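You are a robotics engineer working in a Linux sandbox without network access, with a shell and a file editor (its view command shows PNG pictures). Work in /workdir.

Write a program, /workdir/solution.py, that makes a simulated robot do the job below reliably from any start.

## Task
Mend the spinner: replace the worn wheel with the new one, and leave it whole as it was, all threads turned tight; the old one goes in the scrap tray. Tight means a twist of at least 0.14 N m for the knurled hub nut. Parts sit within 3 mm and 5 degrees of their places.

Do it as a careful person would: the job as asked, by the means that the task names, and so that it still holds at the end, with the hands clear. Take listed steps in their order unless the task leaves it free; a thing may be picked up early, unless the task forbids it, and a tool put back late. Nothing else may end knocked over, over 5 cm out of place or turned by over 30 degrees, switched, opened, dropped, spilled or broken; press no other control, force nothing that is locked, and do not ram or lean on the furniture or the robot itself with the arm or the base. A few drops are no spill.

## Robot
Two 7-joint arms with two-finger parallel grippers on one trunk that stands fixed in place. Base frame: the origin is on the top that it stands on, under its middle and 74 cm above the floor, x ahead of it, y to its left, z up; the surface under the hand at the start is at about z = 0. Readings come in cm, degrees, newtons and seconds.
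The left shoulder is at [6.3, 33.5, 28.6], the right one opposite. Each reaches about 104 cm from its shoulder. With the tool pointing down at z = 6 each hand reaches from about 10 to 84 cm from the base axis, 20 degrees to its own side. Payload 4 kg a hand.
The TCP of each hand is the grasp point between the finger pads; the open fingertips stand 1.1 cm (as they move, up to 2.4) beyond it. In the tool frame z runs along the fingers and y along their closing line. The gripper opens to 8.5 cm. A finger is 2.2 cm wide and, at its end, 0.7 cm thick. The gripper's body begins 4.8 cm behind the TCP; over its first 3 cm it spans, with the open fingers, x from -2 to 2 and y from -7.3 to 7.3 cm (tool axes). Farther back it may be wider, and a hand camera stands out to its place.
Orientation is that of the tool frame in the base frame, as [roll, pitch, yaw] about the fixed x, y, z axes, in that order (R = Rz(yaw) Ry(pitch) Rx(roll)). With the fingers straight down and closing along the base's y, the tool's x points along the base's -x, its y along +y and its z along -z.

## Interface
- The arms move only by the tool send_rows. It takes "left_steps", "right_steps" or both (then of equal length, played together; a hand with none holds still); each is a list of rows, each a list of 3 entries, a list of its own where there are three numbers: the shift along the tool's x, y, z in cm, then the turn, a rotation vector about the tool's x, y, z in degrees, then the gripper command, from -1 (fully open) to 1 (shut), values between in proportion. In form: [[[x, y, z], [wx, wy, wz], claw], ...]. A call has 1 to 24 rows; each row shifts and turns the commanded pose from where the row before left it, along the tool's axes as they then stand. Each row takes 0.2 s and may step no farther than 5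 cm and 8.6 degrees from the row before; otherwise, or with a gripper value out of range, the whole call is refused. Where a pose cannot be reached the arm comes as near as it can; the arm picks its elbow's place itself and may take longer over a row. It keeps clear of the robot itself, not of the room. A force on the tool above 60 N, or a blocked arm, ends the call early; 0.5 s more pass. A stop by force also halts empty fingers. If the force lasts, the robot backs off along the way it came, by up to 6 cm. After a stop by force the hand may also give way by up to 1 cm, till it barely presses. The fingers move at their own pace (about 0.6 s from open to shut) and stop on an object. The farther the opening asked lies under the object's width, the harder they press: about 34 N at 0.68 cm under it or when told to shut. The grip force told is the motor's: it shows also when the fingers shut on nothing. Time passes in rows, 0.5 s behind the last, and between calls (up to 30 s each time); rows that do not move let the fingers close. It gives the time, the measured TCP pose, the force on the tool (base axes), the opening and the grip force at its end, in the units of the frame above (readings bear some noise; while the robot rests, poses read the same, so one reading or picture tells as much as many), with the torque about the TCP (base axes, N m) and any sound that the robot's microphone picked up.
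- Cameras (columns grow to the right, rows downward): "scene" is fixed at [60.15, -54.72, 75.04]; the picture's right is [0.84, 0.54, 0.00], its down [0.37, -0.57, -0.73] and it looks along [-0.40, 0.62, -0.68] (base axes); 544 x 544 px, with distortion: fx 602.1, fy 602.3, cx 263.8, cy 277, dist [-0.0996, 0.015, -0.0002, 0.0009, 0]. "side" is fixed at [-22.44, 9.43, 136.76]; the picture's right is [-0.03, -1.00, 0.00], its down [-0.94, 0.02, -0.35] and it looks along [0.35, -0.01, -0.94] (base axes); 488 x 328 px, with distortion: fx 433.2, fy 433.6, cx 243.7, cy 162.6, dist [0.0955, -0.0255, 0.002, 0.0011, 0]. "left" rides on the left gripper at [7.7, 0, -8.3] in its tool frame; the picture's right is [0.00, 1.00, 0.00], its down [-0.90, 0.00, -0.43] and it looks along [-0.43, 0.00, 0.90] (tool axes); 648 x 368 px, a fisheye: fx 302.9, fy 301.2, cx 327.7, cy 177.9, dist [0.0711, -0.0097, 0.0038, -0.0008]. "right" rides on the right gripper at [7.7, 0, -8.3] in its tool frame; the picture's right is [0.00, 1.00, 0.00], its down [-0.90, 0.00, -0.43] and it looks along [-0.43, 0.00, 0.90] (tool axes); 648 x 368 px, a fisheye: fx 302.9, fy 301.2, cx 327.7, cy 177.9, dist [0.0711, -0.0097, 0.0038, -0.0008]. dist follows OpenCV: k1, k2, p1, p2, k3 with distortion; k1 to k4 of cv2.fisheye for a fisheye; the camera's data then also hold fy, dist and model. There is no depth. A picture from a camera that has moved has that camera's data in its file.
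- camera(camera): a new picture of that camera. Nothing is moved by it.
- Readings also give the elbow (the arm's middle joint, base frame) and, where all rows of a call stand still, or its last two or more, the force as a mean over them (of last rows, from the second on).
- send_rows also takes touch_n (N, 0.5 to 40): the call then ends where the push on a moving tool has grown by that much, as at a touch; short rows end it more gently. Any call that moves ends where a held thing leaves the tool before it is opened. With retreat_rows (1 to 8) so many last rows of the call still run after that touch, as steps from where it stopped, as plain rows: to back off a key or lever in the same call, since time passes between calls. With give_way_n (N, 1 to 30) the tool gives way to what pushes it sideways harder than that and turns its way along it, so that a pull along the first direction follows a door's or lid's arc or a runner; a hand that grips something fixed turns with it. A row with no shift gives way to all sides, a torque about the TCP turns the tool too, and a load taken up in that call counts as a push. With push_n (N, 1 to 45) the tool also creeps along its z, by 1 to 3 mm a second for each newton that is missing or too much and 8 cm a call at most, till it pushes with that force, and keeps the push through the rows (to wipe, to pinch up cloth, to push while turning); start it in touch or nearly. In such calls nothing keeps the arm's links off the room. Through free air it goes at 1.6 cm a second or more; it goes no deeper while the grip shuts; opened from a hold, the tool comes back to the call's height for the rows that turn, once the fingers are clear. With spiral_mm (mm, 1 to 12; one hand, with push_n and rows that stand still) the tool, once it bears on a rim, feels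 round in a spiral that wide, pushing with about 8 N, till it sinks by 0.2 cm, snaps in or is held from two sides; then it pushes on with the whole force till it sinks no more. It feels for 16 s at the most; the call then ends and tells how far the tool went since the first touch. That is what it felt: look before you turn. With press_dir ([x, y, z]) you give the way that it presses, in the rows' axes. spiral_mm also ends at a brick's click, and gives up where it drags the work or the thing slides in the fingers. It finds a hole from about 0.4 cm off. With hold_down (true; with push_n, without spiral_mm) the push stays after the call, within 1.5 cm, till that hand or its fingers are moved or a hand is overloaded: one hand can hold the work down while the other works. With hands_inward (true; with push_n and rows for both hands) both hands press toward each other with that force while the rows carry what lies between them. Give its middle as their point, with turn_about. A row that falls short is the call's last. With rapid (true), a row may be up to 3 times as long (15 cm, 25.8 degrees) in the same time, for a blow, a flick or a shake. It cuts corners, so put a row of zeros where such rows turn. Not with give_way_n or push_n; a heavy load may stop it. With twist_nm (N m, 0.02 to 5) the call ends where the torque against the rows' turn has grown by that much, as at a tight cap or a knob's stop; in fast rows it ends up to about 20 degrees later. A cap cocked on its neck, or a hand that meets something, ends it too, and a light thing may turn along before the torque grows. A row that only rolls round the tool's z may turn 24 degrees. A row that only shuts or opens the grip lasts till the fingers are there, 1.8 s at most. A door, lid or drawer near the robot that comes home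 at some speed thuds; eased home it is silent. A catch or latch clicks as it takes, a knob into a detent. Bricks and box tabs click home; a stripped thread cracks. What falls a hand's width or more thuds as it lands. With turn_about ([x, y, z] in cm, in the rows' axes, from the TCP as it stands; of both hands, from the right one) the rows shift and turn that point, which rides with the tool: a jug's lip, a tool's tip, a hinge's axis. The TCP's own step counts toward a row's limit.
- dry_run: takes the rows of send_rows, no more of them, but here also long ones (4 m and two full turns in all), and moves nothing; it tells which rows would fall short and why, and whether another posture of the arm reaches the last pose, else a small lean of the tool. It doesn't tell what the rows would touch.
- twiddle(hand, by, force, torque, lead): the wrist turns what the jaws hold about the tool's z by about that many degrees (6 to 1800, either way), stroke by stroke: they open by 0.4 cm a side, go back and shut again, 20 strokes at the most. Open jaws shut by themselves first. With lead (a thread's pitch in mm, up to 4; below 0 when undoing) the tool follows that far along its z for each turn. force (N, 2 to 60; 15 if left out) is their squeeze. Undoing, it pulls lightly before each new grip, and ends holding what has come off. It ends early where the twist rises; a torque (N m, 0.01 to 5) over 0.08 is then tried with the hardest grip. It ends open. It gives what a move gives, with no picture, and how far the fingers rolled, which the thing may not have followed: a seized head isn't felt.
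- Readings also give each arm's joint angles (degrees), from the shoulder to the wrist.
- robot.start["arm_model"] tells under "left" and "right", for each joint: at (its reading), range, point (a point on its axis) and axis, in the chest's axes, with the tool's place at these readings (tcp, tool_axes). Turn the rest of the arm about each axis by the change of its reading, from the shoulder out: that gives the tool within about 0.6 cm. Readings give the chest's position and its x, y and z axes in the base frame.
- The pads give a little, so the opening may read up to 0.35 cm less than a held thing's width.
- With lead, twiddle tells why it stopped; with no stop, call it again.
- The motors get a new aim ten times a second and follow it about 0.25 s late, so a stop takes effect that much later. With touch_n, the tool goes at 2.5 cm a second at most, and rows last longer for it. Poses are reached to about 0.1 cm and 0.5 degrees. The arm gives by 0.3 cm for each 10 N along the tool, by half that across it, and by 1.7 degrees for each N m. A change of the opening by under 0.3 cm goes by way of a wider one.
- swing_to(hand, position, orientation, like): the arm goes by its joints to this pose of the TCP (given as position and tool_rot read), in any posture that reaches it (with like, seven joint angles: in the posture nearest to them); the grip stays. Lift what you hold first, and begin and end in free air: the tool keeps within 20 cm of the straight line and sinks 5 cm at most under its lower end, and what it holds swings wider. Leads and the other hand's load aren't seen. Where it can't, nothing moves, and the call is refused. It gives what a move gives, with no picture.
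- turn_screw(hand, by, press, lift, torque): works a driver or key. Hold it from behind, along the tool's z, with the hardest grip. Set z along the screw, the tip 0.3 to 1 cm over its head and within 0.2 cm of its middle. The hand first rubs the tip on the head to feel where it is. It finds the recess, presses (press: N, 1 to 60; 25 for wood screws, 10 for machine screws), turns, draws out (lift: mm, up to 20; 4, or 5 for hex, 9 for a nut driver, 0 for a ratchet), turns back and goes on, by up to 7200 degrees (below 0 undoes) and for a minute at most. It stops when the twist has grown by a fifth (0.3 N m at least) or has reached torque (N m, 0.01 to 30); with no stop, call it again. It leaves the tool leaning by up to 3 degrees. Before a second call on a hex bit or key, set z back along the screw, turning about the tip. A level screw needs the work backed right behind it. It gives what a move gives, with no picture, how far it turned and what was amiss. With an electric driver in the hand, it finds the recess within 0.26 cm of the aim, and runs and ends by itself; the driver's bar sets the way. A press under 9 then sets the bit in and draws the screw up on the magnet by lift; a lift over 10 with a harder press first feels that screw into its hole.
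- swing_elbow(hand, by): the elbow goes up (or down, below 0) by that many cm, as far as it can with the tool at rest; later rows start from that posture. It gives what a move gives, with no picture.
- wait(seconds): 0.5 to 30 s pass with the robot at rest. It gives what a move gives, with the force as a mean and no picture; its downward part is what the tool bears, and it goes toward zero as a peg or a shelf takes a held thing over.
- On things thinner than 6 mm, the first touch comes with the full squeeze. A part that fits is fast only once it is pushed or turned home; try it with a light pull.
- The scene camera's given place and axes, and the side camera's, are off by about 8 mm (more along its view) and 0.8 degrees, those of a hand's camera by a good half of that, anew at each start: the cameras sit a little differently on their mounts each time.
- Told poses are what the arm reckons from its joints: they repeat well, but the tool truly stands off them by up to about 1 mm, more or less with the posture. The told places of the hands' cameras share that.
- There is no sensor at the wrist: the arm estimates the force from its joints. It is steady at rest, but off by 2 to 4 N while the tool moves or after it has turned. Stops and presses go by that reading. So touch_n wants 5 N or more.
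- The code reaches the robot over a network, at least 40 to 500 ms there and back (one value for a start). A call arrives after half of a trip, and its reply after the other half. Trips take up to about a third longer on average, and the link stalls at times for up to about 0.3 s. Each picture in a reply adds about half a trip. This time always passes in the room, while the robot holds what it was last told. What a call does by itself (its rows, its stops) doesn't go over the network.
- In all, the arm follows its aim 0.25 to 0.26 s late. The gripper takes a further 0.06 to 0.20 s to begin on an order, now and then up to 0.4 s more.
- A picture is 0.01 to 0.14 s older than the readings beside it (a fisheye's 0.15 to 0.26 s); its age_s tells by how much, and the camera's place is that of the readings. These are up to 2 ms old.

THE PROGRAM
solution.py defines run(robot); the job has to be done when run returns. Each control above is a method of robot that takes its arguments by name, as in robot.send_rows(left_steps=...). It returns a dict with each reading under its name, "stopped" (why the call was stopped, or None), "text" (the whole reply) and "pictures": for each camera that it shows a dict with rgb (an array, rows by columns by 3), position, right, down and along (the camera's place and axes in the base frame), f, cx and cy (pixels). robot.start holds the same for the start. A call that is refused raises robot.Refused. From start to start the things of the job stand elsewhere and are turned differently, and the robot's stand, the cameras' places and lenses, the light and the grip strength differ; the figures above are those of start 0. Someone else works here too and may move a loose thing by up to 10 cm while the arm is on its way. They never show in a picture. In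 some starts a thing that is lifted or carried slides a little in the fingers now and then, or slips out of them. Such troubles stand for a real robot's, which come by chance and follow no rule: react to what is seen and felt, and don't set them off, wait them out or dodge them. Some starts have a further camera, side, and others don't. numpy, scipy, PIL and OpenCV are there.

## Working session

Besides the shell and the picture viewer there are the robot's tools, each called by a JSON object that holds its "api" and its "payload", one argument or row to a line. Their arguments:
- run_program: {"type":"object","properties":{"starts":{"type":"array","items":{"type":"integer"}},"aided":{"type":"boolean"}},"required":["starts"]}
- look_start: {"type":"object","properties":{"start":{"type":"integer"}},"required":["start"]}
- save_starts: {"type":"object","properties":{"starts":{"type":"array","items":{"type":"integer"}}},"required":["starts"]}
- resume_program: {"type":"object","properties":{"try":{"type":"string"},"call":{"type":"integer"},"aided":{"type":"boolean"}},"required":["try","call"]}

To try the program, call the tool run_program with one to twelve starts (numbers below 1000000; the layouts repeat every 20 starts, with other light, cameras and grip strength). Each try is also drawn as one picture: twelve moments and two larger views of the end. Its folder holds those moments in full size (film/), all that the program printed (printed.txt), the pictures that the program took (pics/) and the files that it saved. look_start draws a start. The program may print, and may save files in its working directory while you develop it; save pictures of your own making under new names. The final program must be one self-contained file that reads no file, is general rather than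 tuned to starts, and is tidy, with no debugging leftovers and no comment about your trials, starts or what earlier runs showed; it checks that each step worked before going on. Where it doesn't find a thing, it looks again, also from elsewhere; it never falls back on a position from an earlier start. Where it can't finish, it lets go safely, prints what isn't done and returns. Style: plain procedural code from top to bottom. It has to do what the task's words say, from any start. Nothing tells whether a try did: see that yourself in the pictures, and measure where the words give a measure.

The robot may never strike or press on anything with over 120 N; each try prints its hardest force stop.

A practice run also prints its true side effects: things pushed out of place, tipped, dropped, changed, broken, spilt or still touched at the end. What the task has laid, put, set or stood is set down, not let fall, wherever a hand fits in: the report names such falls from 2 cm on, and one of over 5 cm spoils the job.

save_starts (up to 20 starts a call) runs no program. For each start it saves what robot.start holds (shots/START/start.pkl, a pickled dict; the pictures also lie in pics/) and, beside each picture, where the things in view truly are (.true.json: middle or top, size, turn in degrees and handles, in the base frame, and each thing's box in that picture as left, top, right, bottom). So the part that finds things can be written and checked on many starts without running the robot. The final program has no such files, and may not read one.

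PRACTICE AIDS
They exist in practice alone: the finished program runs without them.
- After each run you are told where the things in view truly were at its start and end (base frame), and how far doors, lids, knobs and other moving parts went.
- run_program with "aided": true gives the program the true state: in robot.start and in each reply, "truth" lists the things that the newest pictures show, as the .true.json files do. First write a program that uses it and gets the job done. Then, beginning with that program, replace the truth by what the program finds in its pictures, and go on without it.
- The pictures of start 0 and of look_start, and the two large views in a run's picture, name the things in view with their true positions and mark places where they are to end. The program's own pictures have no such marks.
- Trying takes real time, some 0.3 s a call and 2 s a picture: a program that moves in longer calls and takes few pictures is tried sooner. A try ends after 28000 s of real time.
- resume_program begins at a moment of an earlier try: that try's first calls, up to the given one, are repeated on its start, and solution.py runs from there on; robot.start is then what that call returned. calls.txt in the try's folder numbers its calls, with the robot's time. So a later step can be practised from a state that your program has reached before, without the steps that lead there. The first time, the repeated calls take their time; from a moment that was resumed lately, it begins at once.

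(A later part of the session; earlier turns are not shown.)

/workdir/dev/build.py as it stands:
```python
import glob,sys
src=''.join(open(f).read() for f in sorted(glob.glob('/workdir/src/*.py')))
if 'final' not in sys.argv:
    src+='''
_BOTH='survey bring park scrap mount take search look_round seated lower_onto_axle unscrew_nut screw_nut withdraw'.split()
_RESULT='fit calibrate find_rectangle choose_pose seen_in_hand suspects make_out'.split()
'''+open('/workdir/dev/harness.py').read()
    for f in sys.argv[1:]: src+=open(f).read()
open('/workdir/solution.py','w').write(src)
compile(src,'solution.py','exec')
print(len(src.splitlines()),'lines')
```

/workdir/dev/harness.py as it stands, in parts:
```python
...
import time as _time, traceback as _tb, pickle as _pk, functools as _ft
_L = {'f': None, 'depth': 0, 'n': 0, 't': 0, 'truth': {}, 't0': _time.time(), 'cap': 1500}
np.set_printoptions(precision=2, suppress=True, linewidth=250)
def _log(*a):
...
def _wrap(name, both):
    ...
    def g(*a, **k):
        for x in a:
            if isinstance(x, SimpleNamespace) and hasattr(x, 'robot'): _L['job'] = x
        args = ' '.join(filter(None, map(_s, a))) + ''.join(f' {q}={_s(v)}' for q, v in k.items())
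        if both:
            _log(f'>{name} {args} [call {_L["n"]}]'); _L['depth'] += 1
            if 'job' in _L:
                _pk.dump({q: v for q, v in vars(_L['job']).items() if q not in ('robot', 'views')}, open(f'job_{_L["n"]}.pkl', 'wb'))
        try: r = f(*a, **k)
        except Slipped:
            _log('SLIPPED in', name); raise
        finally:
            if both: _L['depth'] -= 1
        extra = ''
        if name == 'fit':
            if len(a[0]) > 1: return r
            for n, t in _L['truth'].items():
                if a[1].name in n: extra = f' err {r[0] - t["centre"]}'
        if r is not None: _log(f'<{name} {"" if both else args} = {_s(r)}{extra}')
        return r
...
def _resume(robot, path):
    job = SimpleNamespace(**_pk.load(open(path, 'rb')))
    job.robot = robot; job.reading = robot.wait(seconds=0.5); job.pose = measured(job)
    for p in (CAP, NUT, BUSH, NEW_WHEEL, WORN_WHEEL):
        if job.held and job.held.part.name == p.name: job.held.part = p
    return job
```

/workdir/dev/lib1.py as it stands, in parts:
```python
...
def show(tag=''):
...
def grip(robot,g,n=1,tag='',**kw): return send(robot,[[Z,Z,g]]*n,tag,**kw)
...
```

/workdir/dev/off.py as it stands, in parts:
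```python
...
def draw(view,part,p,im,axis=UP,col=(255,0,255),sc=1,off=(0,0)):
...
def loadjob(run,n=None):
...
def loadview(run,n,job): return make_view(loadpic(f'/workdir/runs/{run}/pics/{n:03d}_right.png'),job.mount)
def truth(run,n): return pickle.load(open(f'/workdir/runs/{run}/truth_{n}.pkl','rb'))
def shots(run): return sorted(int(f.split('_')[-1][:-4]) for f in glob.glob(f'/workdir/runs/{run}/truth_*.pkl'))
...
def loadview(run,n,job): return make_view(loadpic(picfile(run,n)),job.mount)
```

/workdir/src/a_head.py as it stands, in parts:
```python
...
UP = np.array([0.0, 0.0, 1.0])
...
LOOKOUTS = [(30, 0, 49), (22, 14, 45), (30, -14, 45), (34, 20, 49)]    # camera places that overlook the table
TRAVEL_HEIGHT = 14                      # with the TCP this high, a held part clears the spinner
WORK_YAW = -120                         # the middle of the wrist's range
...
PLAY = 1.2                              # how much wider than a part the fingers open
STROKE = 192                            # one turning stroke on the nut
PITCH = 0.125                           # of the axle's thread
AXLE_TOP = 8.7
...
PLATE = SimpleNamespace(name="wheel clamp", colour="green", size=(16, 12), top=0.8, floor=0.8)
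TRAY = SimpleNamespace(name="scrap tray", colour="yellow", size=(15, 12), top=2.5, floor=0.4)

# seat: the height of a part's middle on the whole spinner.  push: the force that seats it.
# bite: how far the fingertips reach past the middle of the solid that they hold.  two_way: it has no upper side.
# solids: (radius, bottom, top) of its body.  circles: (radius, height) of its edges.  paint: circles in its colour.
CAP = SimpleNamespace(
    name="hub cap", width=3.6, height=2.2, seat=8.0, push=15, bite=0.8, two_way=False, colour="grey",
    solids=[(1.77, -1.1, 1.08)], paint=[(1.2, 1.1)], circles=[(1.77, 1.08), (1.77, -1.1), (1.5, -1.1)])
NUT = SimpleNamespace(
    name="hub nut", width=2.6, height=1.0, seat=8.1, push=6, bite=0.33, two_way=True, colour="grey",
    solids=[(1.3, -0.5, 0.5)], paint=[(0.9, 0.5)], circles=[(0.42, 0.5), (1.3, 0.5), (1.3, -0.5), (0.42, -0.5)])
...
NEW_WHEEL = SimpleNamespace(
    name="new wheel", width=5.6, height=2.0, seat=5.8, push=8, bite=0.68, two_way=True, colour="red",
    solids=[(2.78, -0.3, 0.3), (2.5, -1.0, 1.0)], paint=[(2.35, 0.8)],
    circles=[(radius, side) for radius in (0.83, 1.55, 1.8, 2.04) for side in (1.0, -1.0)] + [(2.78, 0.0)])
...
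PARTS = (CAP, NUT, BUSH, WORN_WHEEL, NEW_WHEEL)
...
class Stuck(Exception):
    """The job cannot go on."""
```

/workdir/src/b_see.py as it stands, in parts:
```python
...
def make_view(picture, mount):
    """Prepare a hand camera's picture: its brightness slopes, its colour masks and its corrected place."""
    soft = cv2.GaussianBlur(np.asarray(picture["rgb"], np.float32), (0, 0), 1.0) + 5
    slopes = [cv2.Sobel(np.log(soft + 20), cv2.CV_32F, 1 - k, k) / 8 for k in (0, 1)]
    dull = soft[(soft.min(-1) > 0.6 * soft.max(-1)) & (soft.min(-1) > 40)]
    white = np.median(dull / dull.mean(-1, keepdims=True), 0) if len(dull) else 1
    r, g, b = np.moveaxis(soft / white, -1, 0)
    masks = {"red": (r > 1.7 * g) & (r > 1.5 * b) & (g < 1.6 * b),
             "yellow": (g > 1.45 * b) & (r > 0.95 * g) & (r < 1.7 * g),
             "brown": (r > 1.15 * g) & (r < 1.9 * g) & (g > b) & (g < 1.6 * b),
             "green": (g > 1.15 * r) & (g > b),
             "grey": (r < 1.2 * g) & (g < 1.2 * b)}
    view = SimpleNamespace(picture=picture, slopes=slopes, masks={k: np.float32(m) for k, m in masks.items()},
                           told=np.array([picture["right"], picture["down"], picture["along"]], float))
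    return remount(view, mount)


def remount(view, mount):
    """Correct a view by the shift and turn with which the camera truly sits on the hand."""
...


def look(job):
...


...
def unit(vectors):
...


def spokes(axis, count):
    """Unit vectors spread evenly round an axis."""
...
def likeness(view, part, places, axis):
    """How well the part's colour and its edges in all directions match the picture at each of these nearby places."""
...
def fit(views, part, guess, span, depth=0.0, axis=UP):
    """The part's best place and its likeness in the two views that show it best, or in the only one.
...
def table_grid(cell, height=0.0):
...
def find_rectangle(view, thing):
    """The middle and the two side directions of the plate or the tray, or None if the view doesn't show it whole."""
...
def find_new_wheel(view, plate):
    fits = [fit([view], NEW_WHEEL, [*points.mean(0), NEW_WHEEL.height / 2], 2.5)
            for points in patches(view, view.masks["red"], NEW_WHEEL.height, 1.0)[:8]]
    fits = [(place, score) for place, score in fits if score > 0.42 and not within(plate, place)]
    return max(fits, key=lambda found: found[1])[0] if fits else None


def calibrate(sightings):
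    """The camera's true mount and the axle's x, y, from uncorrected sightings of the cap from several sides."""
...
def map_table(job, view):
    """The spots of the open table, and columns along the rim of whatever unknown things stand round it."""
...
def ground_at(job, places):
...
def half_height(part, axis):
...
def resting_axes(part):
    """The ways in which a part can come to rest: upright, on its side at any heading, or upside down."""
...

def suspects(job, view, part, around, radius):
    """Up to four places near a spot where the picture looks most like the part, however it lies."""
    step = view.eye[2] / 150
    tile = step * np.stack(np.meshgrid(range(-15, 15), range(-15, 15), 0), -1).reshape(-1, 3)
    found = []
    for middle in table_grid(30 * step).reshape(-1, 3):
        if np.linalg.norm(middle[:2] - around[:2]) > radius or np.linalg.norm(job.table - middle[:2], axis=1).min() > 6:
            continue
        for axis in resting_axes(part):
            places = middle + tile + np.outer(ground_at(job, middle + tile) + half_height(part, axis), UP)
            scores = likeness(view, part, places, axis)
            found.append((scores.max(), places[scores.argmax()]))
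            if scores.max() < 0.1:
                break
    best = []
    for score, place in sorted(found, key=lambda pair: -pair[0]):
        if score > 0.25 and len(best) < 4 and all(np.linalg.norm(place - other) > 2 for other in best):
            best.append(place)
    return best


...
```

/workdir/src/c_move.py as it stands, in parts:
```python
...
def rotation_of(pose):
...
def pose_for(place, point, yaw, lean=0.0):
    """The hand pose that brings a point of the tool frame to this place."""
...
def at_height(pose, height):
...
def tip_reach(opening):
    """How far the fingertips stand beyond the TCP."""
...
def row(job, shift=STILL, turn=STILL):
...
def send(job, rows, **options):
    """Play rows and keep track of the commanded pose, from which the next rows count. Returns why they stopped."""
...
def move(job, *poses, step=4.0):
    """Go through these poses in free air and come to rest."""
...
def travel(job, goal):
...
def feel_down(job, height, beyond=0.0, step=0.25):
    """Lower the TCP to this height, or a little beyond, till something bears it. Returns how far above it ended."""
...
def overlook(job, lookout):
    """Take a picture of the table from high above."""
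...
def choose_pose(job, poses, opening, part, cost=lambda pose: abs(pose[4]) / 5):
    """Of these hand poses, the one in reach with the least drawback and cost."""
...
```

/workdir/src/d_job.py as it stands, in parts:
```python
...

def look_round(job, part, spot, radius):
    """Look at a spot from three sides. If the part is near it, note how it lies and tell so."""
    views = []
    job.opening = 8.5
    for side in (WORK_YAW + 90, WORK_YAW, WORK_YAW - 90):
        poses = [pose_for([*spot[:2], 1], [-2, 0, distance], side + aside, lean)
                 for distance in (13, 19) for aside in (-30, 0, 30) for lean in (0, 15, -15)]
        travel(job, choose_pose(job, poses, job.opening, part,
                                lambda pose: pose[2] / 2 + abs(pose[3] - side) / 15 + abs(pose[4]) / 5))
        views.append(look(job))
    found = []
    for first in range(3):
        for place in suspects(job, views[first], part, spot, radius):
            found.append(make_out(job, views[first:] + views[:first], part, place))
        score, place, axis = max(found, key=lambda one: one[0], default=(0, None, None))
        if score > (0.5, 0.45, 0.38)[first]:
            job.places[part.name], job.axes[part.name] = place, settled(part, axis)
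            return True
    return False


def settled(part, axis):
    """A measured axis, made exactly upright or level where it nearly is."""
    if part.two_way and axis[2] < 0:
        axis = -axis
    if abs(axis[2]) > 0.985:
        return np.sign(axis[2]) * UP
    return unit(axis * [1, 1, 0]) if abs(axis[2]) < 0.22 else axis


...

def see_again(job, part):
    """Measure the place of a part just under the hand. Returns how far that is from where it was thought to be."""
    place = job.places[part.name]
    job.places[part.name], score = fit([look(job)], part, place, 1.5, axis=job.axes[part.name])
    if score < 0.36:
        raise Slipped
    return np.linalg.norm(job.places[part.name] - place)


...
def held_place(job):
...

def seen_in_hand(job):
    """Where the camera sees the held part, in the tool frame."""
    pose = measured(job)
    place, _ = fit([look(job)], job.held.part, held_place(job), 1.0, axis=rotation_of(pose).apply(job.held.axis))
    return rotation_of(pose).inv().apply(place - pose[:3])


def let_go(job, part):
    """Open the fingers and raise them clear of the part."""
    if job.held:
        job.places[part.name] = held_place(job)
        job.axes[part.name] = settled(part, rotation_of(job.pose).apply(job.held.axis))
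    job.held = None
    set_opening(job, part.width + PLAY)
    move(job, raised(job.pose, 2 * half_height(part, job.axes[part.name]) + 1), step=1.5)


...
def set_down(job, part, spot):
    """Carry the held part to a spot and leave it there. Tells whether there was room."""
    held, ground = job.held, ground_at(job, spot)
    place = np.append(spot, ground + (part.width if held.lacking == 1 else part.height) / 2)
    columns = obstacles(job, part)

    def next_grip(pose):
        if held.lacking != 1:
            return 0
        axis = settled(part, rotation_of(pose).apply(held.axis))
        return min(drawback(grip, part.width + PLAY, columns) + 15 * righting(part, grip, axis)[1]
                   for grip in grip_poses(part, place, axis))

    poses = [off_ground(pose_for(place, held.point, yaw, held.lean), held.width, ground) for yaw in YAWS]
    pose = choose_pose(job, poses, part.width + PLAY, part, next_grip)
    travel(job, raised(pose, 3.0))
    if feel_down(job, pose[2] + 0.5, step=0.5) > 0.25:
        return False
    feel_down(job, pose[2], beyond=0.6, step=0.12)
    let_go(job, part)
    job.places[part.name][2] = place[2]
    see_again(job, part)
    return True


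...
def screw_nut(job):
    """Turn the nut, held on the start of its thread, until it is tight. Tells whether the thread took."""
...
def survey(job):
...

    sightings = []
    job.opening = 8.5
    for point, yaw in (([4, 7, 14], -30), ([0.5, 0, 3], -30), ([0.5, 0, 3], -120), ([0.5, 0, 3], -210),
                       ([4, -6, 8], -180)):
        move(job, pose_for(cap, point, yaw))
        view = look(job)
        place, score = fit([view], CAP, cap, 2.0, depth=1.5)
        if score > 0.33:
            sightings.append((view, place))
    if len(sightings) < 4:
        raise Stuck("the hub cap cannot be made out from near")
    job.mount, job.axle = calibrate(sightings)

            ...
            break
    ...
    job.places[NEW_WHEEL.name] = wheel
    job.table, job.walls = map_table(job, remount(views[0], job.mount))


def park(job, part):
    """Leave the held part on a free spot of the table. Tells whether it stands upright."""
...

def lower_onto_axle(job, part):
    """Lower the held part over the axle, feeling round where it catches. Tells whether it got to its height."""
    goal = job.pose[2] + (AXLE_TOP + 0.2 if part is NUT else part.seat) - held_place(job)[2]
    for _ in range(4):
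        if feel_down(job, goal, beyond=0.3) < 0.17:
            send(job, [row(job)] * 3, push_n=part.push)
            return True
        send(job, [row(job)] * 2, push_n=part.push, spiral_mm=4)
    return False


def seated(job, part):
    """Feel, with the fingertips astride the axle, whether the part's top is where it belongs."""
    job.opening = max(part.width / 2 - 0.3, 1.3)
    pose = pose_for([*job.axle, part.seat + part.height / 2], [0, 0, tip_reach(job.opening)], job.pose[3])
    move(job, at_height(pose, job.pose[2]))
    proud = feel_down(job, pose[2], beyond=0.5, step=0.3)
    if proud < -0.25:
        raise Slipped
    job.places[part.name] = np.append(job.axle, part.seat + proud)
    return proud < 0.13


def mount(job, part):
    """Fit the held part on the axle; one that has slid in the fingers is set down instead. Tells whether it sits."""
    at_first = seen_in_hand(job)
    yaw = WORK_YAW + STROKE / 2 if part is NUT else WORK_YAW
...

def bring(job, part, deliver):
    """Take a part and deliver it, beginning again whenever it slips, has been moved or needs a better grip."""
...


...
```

View /workdir/pics/a.png

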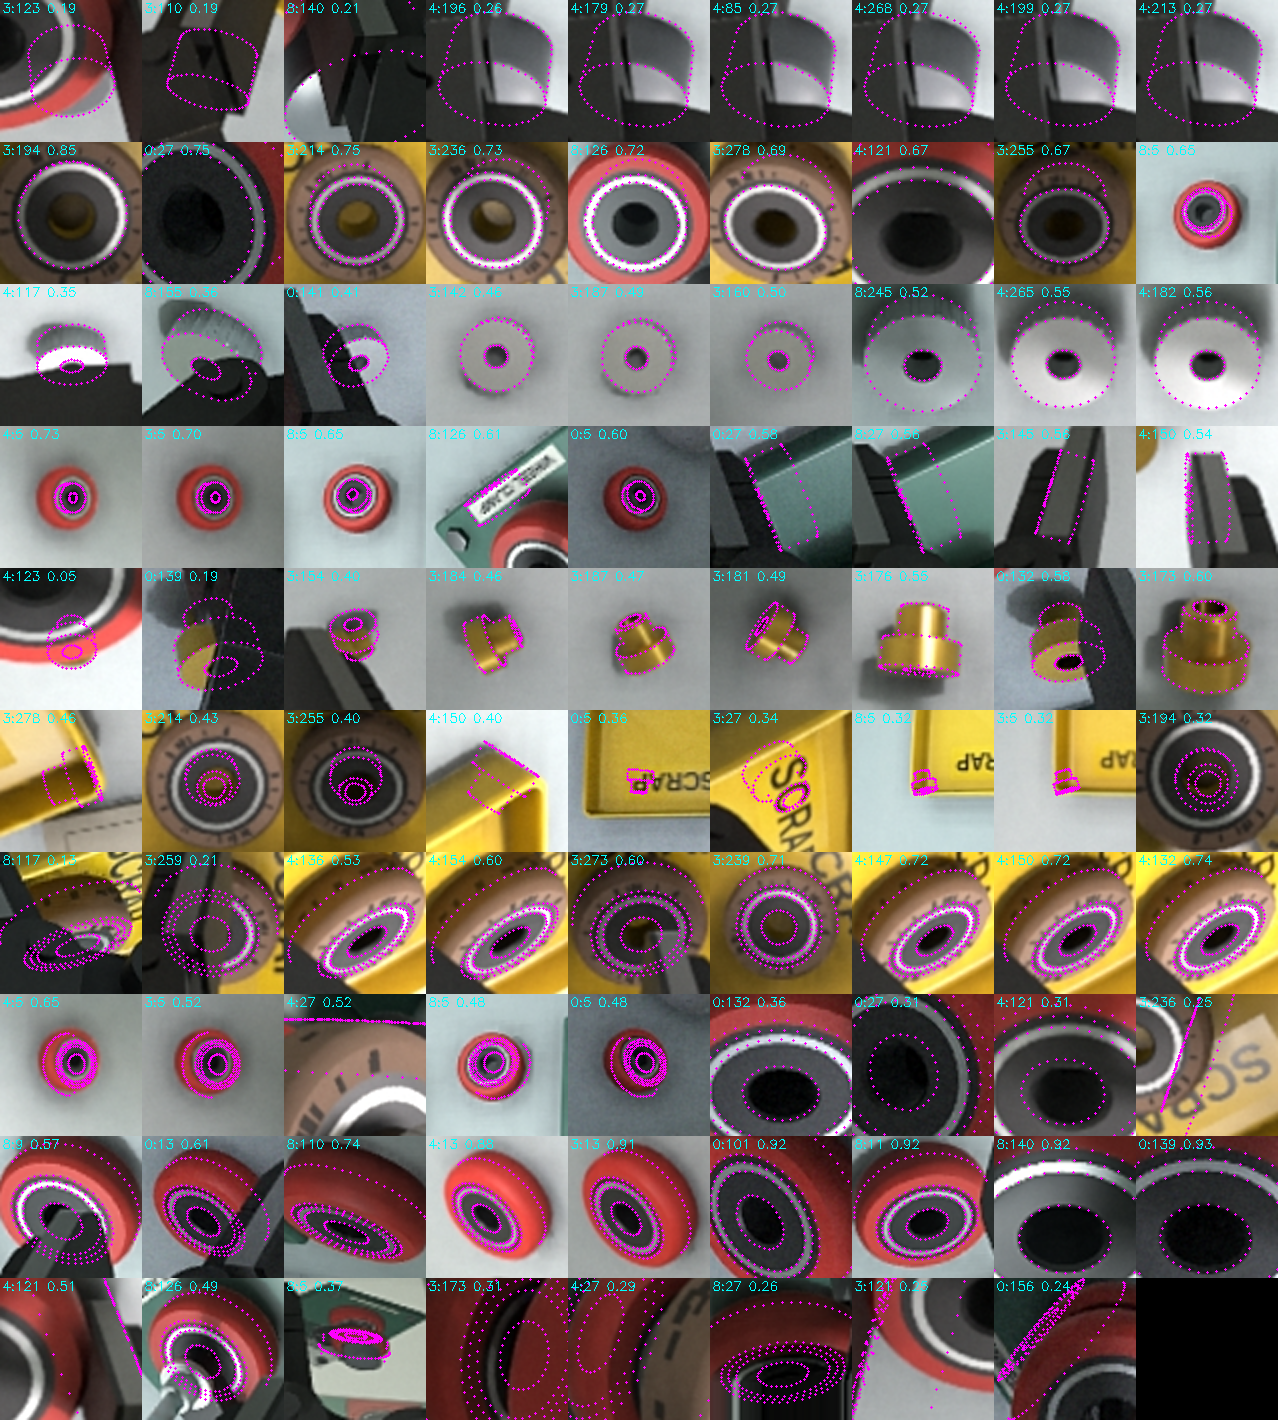

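```bash
cd /workdir && python - <<'E'
p='src/b_see.py'; s=open(p).read()
a=s.index('def suspects(')
s=s[:a]+'''def suspects(job, views, part, around, radius):
    """Up to five places and axes near a spot with which the part is most like what two of the views show."""
    step = views[0].eye[2] / 150
    tile = step * np.stack(np.meshgrid(range(-15, 15), range(-15, 15), 0), -1).reshape(-1, 3)
    found = []
    for middle in table_grid(28 * step).reshape(-1, 3):
        if np.linalg.norm(middle[:2] - around[:2]) > radius or np.linalg.norm(job.table - middle[:2], axis=1).min() > 9:
            continue
        for axis in resting_axes(part):
            places = middle + tile + np.outer(ground_at(job, middle + tile) + half_height(part, axis), UP)
            scores = np.reshape([likeness(view, part, places, axis) for view in views], (-1, 30, 30))
            scores = np.sqrt(np.sort(ndimage.maximum_filter(scores, (1, 3, 3)), axis=0)[-2:].prod(0))
            found.append((scores.max(), places[scores.argmax()], axis))
            if scores.max() < 0.1:
                break
    best = []
    for score, place, axis in sorted(found, key=lambda one: -one[0]):
        if score > 0.25 and len(best) < 5 and all(np.linalg.norm(place - other) > 3 for other, _ in best):
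            best.append((place, axis))
    return best


def make_out(views, part, guess, axis):
    """The likeness, place and axis with which the part best explains a suspect; no likeness if it is another part."""
    place, score = fit(views, part, guess, 0.5, 1.0, axis)
    if any(fit(views, other, place, 0.8, 1.0)[1] > score + 0.05 for other in PARTS if other is not part):
        return 0, place, axis
    for nudge in (0.3, 0.2, 0.12, 0.06):
        for tilted in unit(axis + nudge * spokes(axis, 6)):
            shifted, tilted_score = fit(views, part, place, 0.2, 0.3, tilted)
            if tilted_score > score:
                score, place, axis = tilted_score, shifted, tilted
    return score, place, axis
'''
s=s.replace("if score > 0.42 and not within","if score > 0.55 and not within")
open(p,'w').write(s)

p='src/d_job.py'; s=open(p).read()
a=s.index('    found = []\n    for first in range(3):'); b=s.index('def settled(')
s=s[:a]+'''    found = [make_out(views, part, *suspect) for suspect in suspects(job, views, part, spot, radius)]
    score, place, axis = max(found, key=lambda one: one[0], default=(0, None, None))
    if score > sure:
        job.places[part.name], job.axes[part.name] = place, settled(part, axis)
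    return score > sure


'''+s[b:]
s=s.replace("def look_round(job, part, spot, radius):","def look_round(job, part, spot, radius, sure):")
open(p,'w').write(s)
E
grep -l "over0" dev/*.py; cat > dev/t25.py <<'E'
exec(open('/workdir/dev/off.py').read())
import re
from multiprocessing import Pool
cv2.setNumThreads(1)
TN={'hub cap':'hub cap','hub nut':'knurled hub nut','bush':'brass axle bush','new wheel':'new wheel','worn wheel':'worn wheel'}
def one(a):
    run,ns,P=a;P=PARTS[P];job=loadjob(run,ns[0]);V=[loadview(run,n,job) for n in ns];T=truth(run,ns[0])
    spot=np.mean([v.eye for v in V],0);t=time.time()
    S=suspects(job,V,P,spot,22);t1=time.time();out=[]
    for q in S:
        sc,p,ax=make_out(V,P,*q)
        near=min(T,key=lambda k:np.linalg.norm(T[k]['centre']-p));d=np.linalg.norm(T[near]['centre']-p)
        out.append(f'{"*" if near==TN[P.name] and d<1 else ""}{sc:.2f}'+(f'({near.split()[-1]} {d:.1f} az{ax[2]:.2f})' if d<3 else f'{p.round().astype(int)}'))
    d=np.linalg.norm((T[TN[P.name]]['centre']-spot)[:2]) if TN[P.name] in T else -1
    return f'{run} {ns[0]} {P.name} d={d:.0f} z={T.get(TN[P.name],{"centre":[0,0,-1]})["centre"][2]} {t1-t:.0f}+{time.time()-t1:.0f}s '+' '.join(out)
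if __name__=='__main__':
    sets=[('015_start3',(136,139,142)),('015_start3',(154,157,160)),('015_start3',(181,184,187)),('015_start3',(194,197,200)),('015_start8',(126,129,132)),('015_start8',(236,239,242))]
    with Pool(2) as p:
        for l in p.imap(one,[(r,ns,k) for r,ns in sets for k in range(5)]): print(l)
E
export OMP_NUM_THREADS=1 OPENBLAS_NUM_THREADS=1; time python dev/t25.py
```

```text
015_start3 136 hub cap d=28 z=1.1 16+5s 0.35[29  1  1] 0.00(nut 0.3 az1.00) 0.47[19  7  1] 0.00(bush 0.7 az-1.00) 0.29[18  4  2]
015_start3 136 hub nut d=6 z=0.5 9+8s *0.67(nut 0.2 az0.98) 0.43[18  5  2] 0.50[19  7  1] 0.36[18  1  2] 0.31[18 -2  2]
015_start3 136 bush d=3 z=0.9 5+2s *0.92(bush 0.2 az1.00)
015_start3 136 worn wheel d=44 z=1.4 6+0s 
015_start3 136 new wheel d=17 z=5.8 9+2s 0.33[21  4  3]
015_start3 154 hub cap d=23 z=1.1 20+9s 0.38[26 -1  2] 0.41[3 3 2] *0.39(cap 0.6 az-0.34) 0.34[20  6  2] 0.36[28  4  3]
015_start3 154 hub nut d=1 z=0.5 10+8s *0.72(nut 0.1 az0.99) 0.43[26 -2  2] 0.36[18  6  1] 0.36[28 -8  1] 0.45[18  1  1]
015_start3 154 bush d=12 z=1.0 5+2s *0.55(bush 0.1 az-0.02)
015_start3 154 worn wheel d=39 z=1.4 7+0s 
015_start3 154 new wheel d=12 z=5.8 8+5s 0.48[23  4  2] 0.37[22  2  1]
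015_start3 181 hub cap d=27 z=1.1 16+4s 0.34[30  2  1] 0.35[18  6  2] 0.00(nut 0.5 az-1.00) 0.31[19 -1  2]
015_start3 181 hub nut d=5 z=0.5 8+7s *0.73(nut 0.2 az0.99) 0.55[18  4  2] 0.52[19  8  1] 0.36[18 -1  2] 0.00(bush 1.0 az1.00)
015_start3 181 bush d=5 z=1.0 5+1s *0.51(bush 0.1 az0.10)
015_start3 181 worn wheel d=44 z=1.4 6+0s 
015_start3 181 new wheel d=17 z=5.8 6+4s 0.33[22  5  3] 0.32(wheel 1.7 az-0.19)
015_start3 194 hub cap d=24 z=1.1 12+4s 0.00(wheel 0.2 az-1.00) *0.67(cap 0.2 az1.00) 0.28[ 40 -49   3]
015_start3 194 hub nut d=-1 z=-1 7+4s 0.00(wheel 0.7 az1.00) 0.35[ 13 -32   2] 0.26(cap 2.7 az-0.05) 0.34[ 36 -49   0]
015_start3 194 bush d=-1 z=-1 10+9s 0.00(wheel 0.9 az-1.00) 0.37[ 30 -25   0] 0.38[ 32 -31   2] 0.34[ 22 -31   2] 0.33[ 29 -22   1]
015_start3 194 worn wheel d=8 z=1.4 7+3s *0.87(wheel 0.2 az1.00)
015_start3 194 new wheel d=32 z=5.8 6+0s 
015_start8 126 hub cap d=2 z=1.1 24+5s 0.00(wheel 0.1 az-1.00) *0.59(cap 0.2 az1.00) 0.00[17 -3  2] 0.37[1 2 1] 0.32[28 -8  2]
015_start8 126 hub nut d=7 z=0.5 12+7s *0.70(nut 0.1 az1.00) 0.00(wheel 0.2 az1.00) 0.45[13 -1  2] 0.36[40 14  1] 0.42[20 -8  1]
015_start8 126 bush d=2 z=0.9 4+2s *0.93(bush 0.1 az1.00)
015_start8 126 worn wheel d=43 z=1.4 10+0s 0.00(wheel 0.6 az1.00)
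015_start8 126 new wheel d=5 z=1.0 7+6s *1.02(wheel 0.1 az1.00) 0.48[17 -3  2] 0.00[18 -2  3] 0.39(wheel 2.4 az0.31)
015_start8 236 hub cap d=7 z=1.1 18+6s *0.58(cap 0.1 az1.00) 0.00(nut 0.1 az1.00) 0.40[25 -2  1] 0.38[14  2  2] 0.29[4 0 3]
015_start8 236 hub nut d=9 z=0.5 8+6s *0.69(nut 0.1 az1.00) 0.41[13 -4  1] 0.00(cap 1.7 az1.00) 0.34[14  2  1] 0.35[22  1  2]
015_start8 236 bush d=-1 z=-1 3+0s 
015_start8 236 worn wheel d=45 z=1.4 5+0s 
015_start8 236 new wheel d=18 z=5.8 6+2s 0.33[17 -1  3] 0.00[16 -5  3]
real	3m21.678s
user	6m32.981s
sys	0m1.813s
```

```bash
cd /workdir && cat > dev/t26.py <<'E'
exec(open('/workdir/dev/off.py').read())
run='015_start3';ns=(181,184,187);job=loadjob(run,ns[0]);V=[loadview(run,n,job) for n in ns]
print(job.axle)
R=[make_out(V,NUT,*q) for q in suspects(job,V,NUT,np.array([18,6,0]),8)]
ims=[]
for v in V:
    im=np.uint8(v.picture['rgb']).copy()
    for sc,p,ax in R[:4]: draw(v,NUT,p,im,ax)
    ims+=[im,np.uint8(np.dstack([v.masks['grey']]*3)*255)]
print(R)
tile(ims,2)
E
python dev/t26.py
```

```text
[21.94  2.05]
[(np.float32(0.5460472), array([18.28,  3.78,  1.64]), array([-0.99,  0.01,  0.11])), (np.float32(0.5202263), array([18.7 ,  7.61,  0.82]), array([ 0.01, -0.86,  0.51])), (np.float32(0.35960332), array([17.67, -1.15,  1.64]), array([-0.99,  0.1 , -0.1 ])), (np.float32(0.30444348), array([21.65,  0.66,  2.17]), array([-0.99,  0.05,  0.12]))]
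```

View /workdir/pics/a.png

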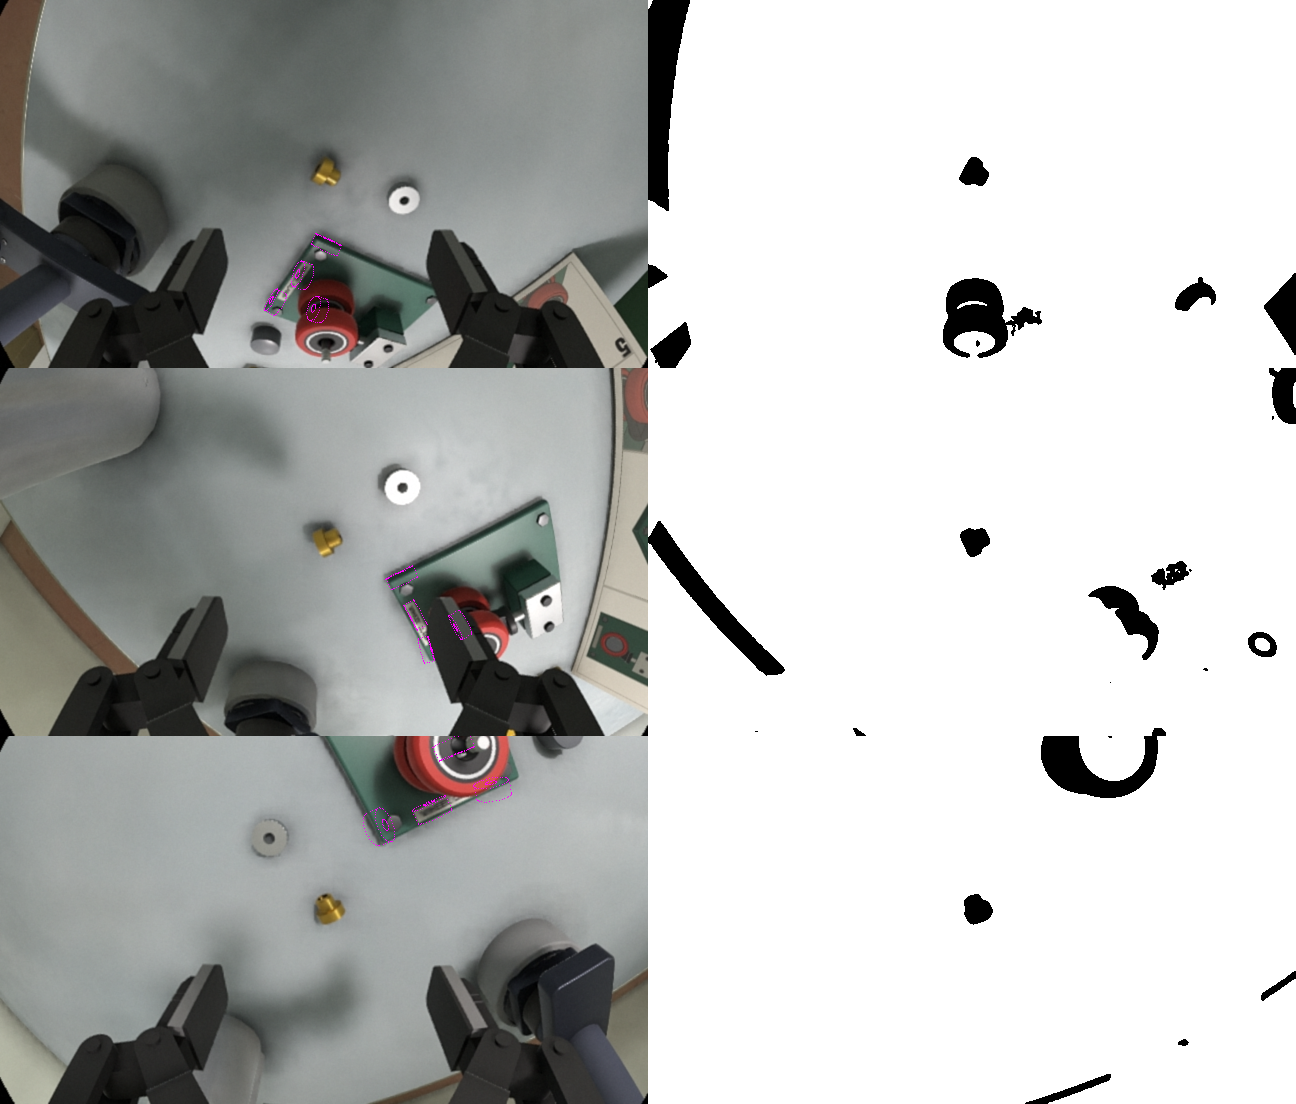

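```bash
cd /workdir && python - <<'E'
p='src/b_see.py'; s=open(p).read()
a=s.index('def suspects(')
s=s[:a]+'''def matches(job, views, part, around, radius):
    """Places and axes near a spot with which the part is like what two of the views show; the likest first."""
    step = views[0].eye[2] / 150
    tile = step * np.stack(np.meshgrid(range(-15, 15), range(-15, 15), 0), -1).reshape(-1, 3)
    found = []
    for middle in table_grid(28 * step).reshape(-1, 3):
        if np.linalg.norm(middle[:2] - around[:2]) > radius or np.linalg.norm(job.table - middle[:2], axis=1).min() > 9:
            continue
        for axis in resting_axes(part):
            places = middle + tile + np.outer(ground_at(job, middle + tile) + half_height(part, axis), UP)
            scores = np.reshape([likeness(view, part, places, axis) for view in views], (-1, 30, 30))
            scores = np.sqrt(np.sort(ndimage.maximum_filter(scores, (1, 3, 3)), axis=0)[-2:].prod(0))
            found.append((scores.max(), places[scores.argmax()], axis))
            if scores.max() < 0.1:
                break
    return [(place, axis) for score, place, axis in sorted(found, key=lambda one: -one[0]) if score > 0.25]


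def suspects(job, views, part, around, radius):
    """Those matches that are neither another part nor something that was there from the beginning."""
    examined, left = [job.axle], []
    for guess, axis in matches(job, views, part, around, radius):
        if len(left) < 4 and np.linalg.norm(guess[:2] - examined, axis=1).min() > max(0.7 * part.width, 2):
            examined.append(guess[:2])
            place, score = fit(views, part, guess, 0.5, 0.6, axis)
            rivals = [fit(views, other, place, 0.8, 1.0)[1] - 0.05 for other in PARTS if other is not part]
            if part is not NEW_WHEEL:
                rivals.append(1.3 * fit(job.first_views, part, place, 0.2, 0.3, axis)[1])
            if score > max(rivals):
                left.append((place, axis))
    return left


def make_out(views, part, guess, axis):
    """The likeness, place and axis with which the part best explains a suspect, also if it leans on something."""
    place, score = fit(views, part, guess, 0.2, 0.3, axis)
    for nudge in (0.3, 0.2, 0.12, 0.06):
        for tilted in unit(axis + nudge * spokes(axis, 6)):
            shifted, tilted_score = fit(views, part, place, 0.2, 0.3, tilted)
            if tilted_score > score + 0.004:
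                score, place, axis = tilted_score, shifted, tilted
    return score, place, axis
'''
s=s.replace('"grey": (r < 1.2 * g) & (g < 1.2 * b)}','"grey": (r < 1.2 * g) & (g < 1.2 * b) & (g < 1.2 * r)}')
open(p,'w').write(s)

p='src/d_job.py'; s=open(p).read()
s=s.replace("def look_round(job, part, spot, radius, sure):","def look_round(job, part, spot, radius):")
s=s.replace('''    if score > sure:
        job.places[part.name], job.axes[part.name] = place, settled(part, axis)
    return score > sure
''','''    if score > part.sure:
        job.places[part.name], job.axes[part.name] = place, settled(part, axis)
    return score > part.sure
''')
s=s.replace("    job.table, job.walls = map_table(job, remount(views[0], job.mount))\n","""    job.first_views = [remount(view, job.mount) for view in views + [view for view, _ in sightings]]
    job.table, job.walls = map_table(job, job.first_views[0])
""")
open(p,'w').write(s)
p='src/a_head.py'; s=open(p).read()
s=s.replace('bite=0.8, two_way=False, colour="grey",','bite=0.8, two_way=False, colour="grey", sure=0.42,')
s=s.replace('bite=0.33, two_way=True, colour="grey",','bite=0.33, two_way=True, colour="grey", sure=0.45,')
s=s.replace('colour="yellow",\n','colour="yellow", sure=0.42,\n')
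s=s.replace('colour="red",\n','colour="red", sure=0.55,\n')
s=s.replace("paint: circles in its colour.\n","paint: circles in its colour.\n# sure: the likeness from which a search takes it as found.\n")
open(p,'w').write(s)
h=open('dev/harness.py').read()
h=h.replace("""if q not in ('robot', 'views')}, open(f'job_{_L["n"]}.pkl', 'wb'))""","""if q not in ('robot', 'first_views')}, open(f'job_{_L["n"]}.pkl', 'wb'))
                if hasattr(_L['job'], 'first_views') and 'fv' not in _L:
                    _L['fv'] = 1; _pk.dump([v.picture for v in _L['job'].first_views], open('first.pkl', 'wb'))""")
h=h.replace("""    job.robot = robot;""","""    job.first_views = [make_view(q, job.mount) for q in _pk.load(open(path.rsplit('/', 1)[0] + '/first.pkl', 'rb'))]
    job.robot = robot;""")
open('dev/harness.py','w').write(h)
t=open('dev/t25.py').read()
t=t.replace("    spot=np","    job.first_views=[loadview(run,n,job) for n in shots(run)[:6]]\n    spot=np")
open('dev/t25.py','w').write(t)
E
export OMP_NUM_THREADS=1 OPENBLAS_NUM_THREADS=1; time python dev/t25.py
```

```text
015_start3 136 hub cap d=28 z=1.1 18+1s 0.29[18  4  2]
015_start3 136 hub nut d=6 z=0.5 12+3s *0.67(nut 0.2 az0.98) 0.33[19  6  1] 0.36[18  1  2] 0.30[18 -1  2]
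015_start3 136 bush d=3 z=0.9 5+1s *0.92(bush 0.2 az1.00)
015_start3 136 worn wheel d=44 z=1.4 6+0s 
015_start3 136 new wheel d=17 z=5.8 8+0s 
015_start3 154 hub cap d=23 z=1.1 20+4s 0.41[3 3 2] *0.38(cap 0.6 az-0.32) 0.34[21 -4  1] 0.29[27 -7  2]
015_start3 154 hub nut d=1 z=0.5 14+3s *0.72(nut 0.1 az1.00) 0.43[26 -2  2] 0.36[28 -8  1] 0.37[19 -5  0]
015_start3 154 bush d=12 z=1.0 5+1s *0.55(bush 0.1 az-0.02)
015_start3 154 worn wheel d=39 z=1.4 6+0s 
015_start3 154 new wheel d=12 z=5.8 6+0s 
015_start3 181 hub cap d=27 z=1.1 18+0s 
015_start3 181 hub nut d=5 z=0.5 10+4s *0.73(nut 0.2 az0.98) 0.48[18  1  1] 0.33[19  7  1] 0.29[22 -5  0]
015_start3 181 bush d=5 z=1.0 6+1s *0.51(bush 0.1 az0.10)
015_start3 181 worn wheel d=44 z=1.4 6+0s 
015_start3 181 new wheel d=17 z=5.8 9+0s 
015_start3 194 hub cap d=24 z=1.1 16+2s *0.67(cap 0.2 az1.00) 0.26[ 40 -50   2]
015_start3 194 hub nut d=-1 z=-1 15+4s 0.35[ 13 -32   2] 0.34(wheel 2.2 az0.12) 0.26(cap 2.9 az-0.05) 0.33[ 36 -49   1]
015_start3 194 bush d=-1 z=-1 16+3s 0.37[ 32 -32   2] 0.33[ 29 -22   1] 0.32[ 32 -18   1]
015_start3 194 worn wheel d=8 z=1.4 9+2s *0.86(wheel 0.2 az1.00)
015_start3 194 new wheel d=32 z=5.8 6+0s 
015_start8 126 hub cap d=2 z=1.1 28+5s *0.59(cap 0.2 az1.00) 0.37[1 2 1] 0.32[28 -8  2] 0.39[27  2  2]
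015_start8 126 hub nut d=7 z=0.5 17+4s *0.70(nut 0.1 az1.00) 0.36[40 14  1] 0.41[20 -8  0] 0.45(cap 2.3 az-0.23)
015_start8 126 bush d=2 z=0.9 5+1s *0.93(bush 0.1 az1.00)
015_start8 126 worn wheel d=43 z=1.4 10+0s 
015_start8 126 new wheel d=5 z=1.0 8+2s *1.02(wheel 0.1 az1.00)
015_start8 236 hub cap d=7 z=1.1 20+4s *0.58(cap 0.1 az1.00) 0.32[14  1  2] 0.29[ 4 -1  2]
015_start8 236 hub nut d=9 z=0.5 13+3s *0.69(nut 0.1 az1.00) 0.36[22  1  1] 0.31[14  2  1]
015_start8 236 bush d=-1 z=-1 4+0s 
015_start8 236 worn wheel d=45 z=1.4 7+0s 
015_start8 236 new wheel d=18 z=5.8 9+0s 
real	3m23.212s
user	6m34.454s
sys	0m2.101s
```

```bash
cd /workdir && python - <<'E'
p='src/d_job.py'; s=open(p).read()
def rep(a,b,new):
    global s
    i=s.index(a); j=s.index(b,i); s=s[:i]+new+s[j:]
rep('def look_round(','def see_again(','''def look_round(job, part, spot, radius):
    """Look at a spot from three sides. Returns the likeness, place and axis of what is most like the part near it."""
    views = []
    job.opening = 8.5
    for side in (WORK_YAW + 90, WORK_YAW, WORK_YAW - 90):
        poses = [pose_for([*spot[:2], 1], [-2, 0, distance], side + aside, lean)
                 for distance in (13, 19, 30) for aside in (-30, 0, 30) for lean in (0, 15, -15)]
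        travel(job, choose_pose(job, poses, job.opening, part,
                                lambda pose: pose[2] / 2 + abs(pose[3] - side) / 15 + abs(pose[4]) / 5))
        views.append(look(job))
    found = [make_out(views, part, *suspect) for suspect in suspects(job, views, part, spot, radius)]
    return max(found, key=lambda one: one[0], default=(0, spot, UP))


def settled(part, axis):
    """A measured axis, made exactly upright or level where it nearly is."""
    if part.two_way and axis[2] < 0:
        axis = -axis
    if abs(axis[2]) > 0.97:
        return np.sign(axis[2]) * UP
    return unit(axis * [1, 1, 0]) if abs(axis[2]) < 0.22 else axis


def felt_on_axle(job, part):
    """Feel for the part's top with the fingertips astride the axle, and note its height. Tells whether it is there."""
    job.opening = max(part.width / 2 - 0.3, 1.3)
    pose = pose_for([*job.axle, part.seat + part.height / 2], [0, 0, tip_reach(job.opening)], job.pose[3])
    move(job, at_height(pose, job.pose[2]))
    proud = feel_down(job, pose[2], beyond=0.5, step=0.3)
    job.places[part.name], job.axes[part.name] = np.append(job.axle, part.seat + proud), UP
    return proud > -0.25


def search(job, part):
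    """Find a part that has slipped or been moved: on the axle, near where it was last, then all over the table."""
    last = job.places[part.name]
    if np.linalg.norm(last[:2] - job.axle) < 2 and felt_on_axle(job, part):
        return
    best = look_round(job, part, last, 17)
    if best[0] > part.sure and np.linalg.norm(best[1][:2] - last[:2]) > 8:
        best = look_round(job, part, best[1], 6)
    if best[0] < part.sure:
        views = [overlook(job, lookout) for lookout in LOOKOUTS]
        for spot in [place for place, _ in suspects(job, views, part, job.axle, 80)] + [job.axle, job.tray.middle]:
            if best[0] < part.sure:
                best = max(best, look_round(job, part, spot, 10), key=lambda one: one[0])
    if best[0] < part.sure - 0.1:
        raise Stuck(f"the {part.name} cannot be found")
    job.places[part.name], job.axes[part.name] = best[1], settled(part, best[2])


''')
rep('def seen_in_hand(','def let_go(','')
rep('def lower_onto_axle(','def bring(','''def lower_onto_axle(job, part):
    """Lower the held part over the axle, feeling round where it catches. Tells whether it got to its height."""
    goal = job.pose[2] + (AXLE_TOP + 0.2 if part is NUT else part.seat) - held_place(job)[2]
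    for leeway in (0.17, SLIDE, SLIDE, SLIDE):
        if feel_down(job, goal, beyond=0.3) < leeway:
            send(job, [row(job)] * 3, push_n=part.push)
            return True
        send(job, [row(job)] * 2, push_n=part.push, spiral_mm=4)
    return False


def mount(job, part):
    """Fit the held part on the axle; one that won't go on is set down for a new grip. Tells whether it sits."""
    yaw = WORK_YAW + STROKE / 2 if part is NUT else WORK_YAW
    travel(job, pose_for([*job.axle, AXLE_TOP + 0.7 + SLIDE + part.height / 2], job.held.point, yaw))
    if not lower_onto_axle(job, part) or (part is NUT and not screw_nut(job)):
        move(job, at_height(job.pose, TRAVEL_HEIGHT), step=0.5)
        park(job, part)
        return False
    let_go(job, part)
    if not felt_on_axle(job, part):
        raise Slipped
    return job.places[part.name][2] < part.seat + 0.13


''')
s=s.replace("if feel_down(job, pose[2] + 0.5, step=0.5) > 0.25:","if feel_down(job, pose[2] + SLIDE, step=0.5) > 0.15:")
open(p,'w').write(s)
p='src/a_head.py'; s=open(p).read()
s=s.replace('colour="grey", sure=0.42','colour="grey", sure=0.47').replace('sure=0.45','sure=0.53').replace('colour="yellow", sure=0.42','colour="yellow", sure=0.43')
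s=s.replace("STROKE = 192 ","SLIDE = 0.75                            # how far a part may have slid down in the fingers\nSTROKE = 192 ")
open(p,'w').write(s)
b=open('dev/build.py').read().replace('seated','felt_on_axle').replace('seen_in_hand ','')
open('dev/build.py','w').write(b)
h=open('dev/harness.py').read()
h=h.replace("""        try: r = f(*a, **k)
        except Slipped:""","""        if name in ('lower_onto_axle', 'let_go') and _L['truth'] and _L['job'].held:
            j = _L['job']; j.robot.camera(camera='right')
            for n, t in _L['truth'].items():
                if j.held.part.name in n: _log('INHAND', name, n, rotation_of(j.pose).inv().apply(t['centre'] - held_place(j)), 'tilt', t['tilt'])
        try: r = f(*a, **k)
        except Slipped:""")
open('dev/harness.py','w').write(h)
b=open('dev/build.py').read().replace("_RESULT='fit","_RESULT='let_go borne_twist fit")
open('dev/build.py','w').write(b)
E
sed -i 's/|seated)/|felt_on_axle)/' dev/ev
cat > dev/t27.py <<'E'
# survey check on all 20 layouts
exec(open('/workdir/dev/off.py').read())
for s in range(20):
    d=pickle.load(open(f'runs/010_start{s}/over0.pkl','rb'))
    if s==0: print(type(d), list(d)[:12] if isinstance(d,dict) else len(d))
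    pic=d['pictures']['right'] if 'pictures' in d else d
    v=make_view(pic,np.zeros(6));pl=find_rectangle(v,PLATE)
    c,sc=fit([v],CAP,[*pl.middle,CAP.seat],7);w=find_new_wheel(v,pl)
    near=[]
    for k in range(5):
        d=pickle.load(open(f'runs/010_start{s}/cap{k}.pkl','rb'));pic=d['pictures']['right'] if 'pictures' in d else d
        u=make_view(pic,np.zeros(6));near.append((u,*fit([u],CAP,c,2.0,depth=1.5)))
    m,ax=calibrate([(u,p) for u,p,_ in near])
    print(s,c,'%.2f'%sc,w,'%.2f'%fit([v],NEW_WHEEL,w,.3)[1],np.array([q[2] for q in near]),ax)
E
python dev/t27.py
```

```text
Traceback (most recent call last):
  File "/workdir/dev/t27.py", line 4, in <module>
    d=pickle.load(open(f'runs/010_start{s}/over0.pkl','rb'))
                  ~~~~^^^^^^^^^^^^^^^^^^^^^^^^^^^^^^^^^^^^^
FileNotFoundError: [Errno 2] No such file or directory: 'runs/010_start0/over0.pkl'
```

```bash
cd /workdir && ls -d runs/*/cap0.pkl | tr '\n' ' '; sed -i "s|^for s in range(20):|for D in sorted(glob.glob('runs/010*/cap0.pkl')):\n    s=int(D.split('start')[1].split('/')[0])|" dev/t27.py; python dev/t27.py
```

```text
runs/003_start0/cap0.pkl runs/010_start1/cap0.pkl runs/010_start11/cap0.pkl runs/010_start14/cap0.pkl runs/010_start16/cap0.pkl runs/010_start18/cap0.pkl runs/010_start19/cap0.pkl runs/010_start3/cap0.pkl runs/010_start4/cap0.pkl runs/010_start5/cap0.pkl runs/010_start7/cap0.pkl runs/010_start8/cap0.pkl runs/010_start9/cap0.pkl Traceback (most recent call last):
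  File "/workdir/dev/t27.py", line 8, in <module>
    v=make_view(pic,np.zeros(6));pl=find_rectangle(v,PLATE)
  File "<string>", line 75, in make_view
KeyError: 'rgb'
```

```bash
cd /workdir && python -c "
import pickle
for f in ('over0','cap0'):
    d=pickle.load(open(f'runs/010_start1/{f}.pkl','rb'));print(type(d),list(d))"; sed -i "s/d\['pictures'\]\['right'\] if 'pictures' in d else d/[q for q in d.values() if isinstance(q,dict) and 'rgb' in q][0]/" dev/t27.py; python dev/t27.py
```

```text
<class 'dict'> ['pic', 'truth', 'last']
<class 'dict'> ['pic', 'truth', 'last']
1 [22.38 -2.89  8.  ] 0.60 [10.41 12.54  1.  ] 0.90 [0.64 0.42 0.63 0.6  0.56] [21.99 -2.96]
11 [16.91  2.34  8.  ] 0.57 [15.39 16.85  1.  ] 0.90 [0.68 0.46 0.66 0.61 0.54] [16.91  2.02]
14 [22.48  1.09  8.  ] 0.61 [13.56 22.98  1.  ] 0.91 [0.59 0.41 0.61 0.57 0.56] [22.01  1.95]
16 [26.55  6.79  8.  ] 0.69 [ 2.82 12.82  1.  ] 0.72 [0.65 0.44 0.65 0.59 0.59] [26.98  7.02]
18 [27.05 17.15  8.  ] 0.63 [20.74 32.35  1.  ] 0.89 [0.66 0.46 0.64 0.61 0.58] [26.96 17.05]
19 [21.61  1.73  8.  ] 0.63 [31.56 22.94  1.  ] 0.97 [0.67 0.42 0.62 0.59 0.59] [21.95  1.99]
3 [22.06  1.75  8.  ] 0.67 [28.52 21.77  1.  ] 0.96 [0.64 0.44 0.66 0.6  0.58] [21.91  2.08]
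4 [26.54  6.38  8.  ] 0.67 [29.07 28.47  1.  ] 0.96 [0.65 0.38 0.62 0.57 0.58] [27.02  7.09]
5 [27.31 11.82  8.  ] 0.66 [15.45 12.16  1.  ] 0.94 [0.63 0.47 0.64 0.59 0.63] [26.9  11.98]
7 [27.55 11.95  8.  ] 0.66 [27.16 -0.73  1.  ] 0.88 [0.62 0.42 0.66 0.58 0.58] [27.06 11.98]
8 [16.6  -3.18  8.  ] 0.54 [ 16.12 -15.31   1.  ] 0.96 [0.68 0.43 0.69 0.57 0.59] [16.95 -2.95]
9 [16.39  6.3   8.  ] 0.58 [10.3  20.76  1.  ] 0.92 [0.68 0.44 0.67 0.6  0.56] [16.97  7.07]
```

```bash
cd /workdir && sed -i "s/'cap': 1500/'cap': 3000/" dev/harness.py && sed -i 's/if score > 0.33:/if score > 0.3:/' src/d_job.py && python dev/build.py && cat > dev/undef.py <<'E'
import ast,builtins,sys
t=ast.parse(open('/workdir/solution.py').read())
stored={n.id for n in ast.walk(t) if isinstance(n,ast.Name) and isinstance(n.ctx,ast.Store)}|{n.name for n in ast.walk(t) if isinstance(n,(ast.FunctionDef,ast.ClassDef,ast.ExceptHandler))}|{a.arg for a in ast.walk(t) if isinstance(a,ast.arg)}|{(a.asname or a.name) for a in ast.walk(t) if isinstance(a,ast.alias)}
used={n.id for n in ast.walk(t) if isinstance(n,ast.Name) and isinstance(n.ctx,ast.Load)}
print('undefined',used-stored-set(dir(builtins)),'unused',stored-used-{None,'_','run'})
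E
python dev/undef.py
```

```text
1046 lines
undefined set() unused {'__init__', '__getattr__', '_resume'}
```

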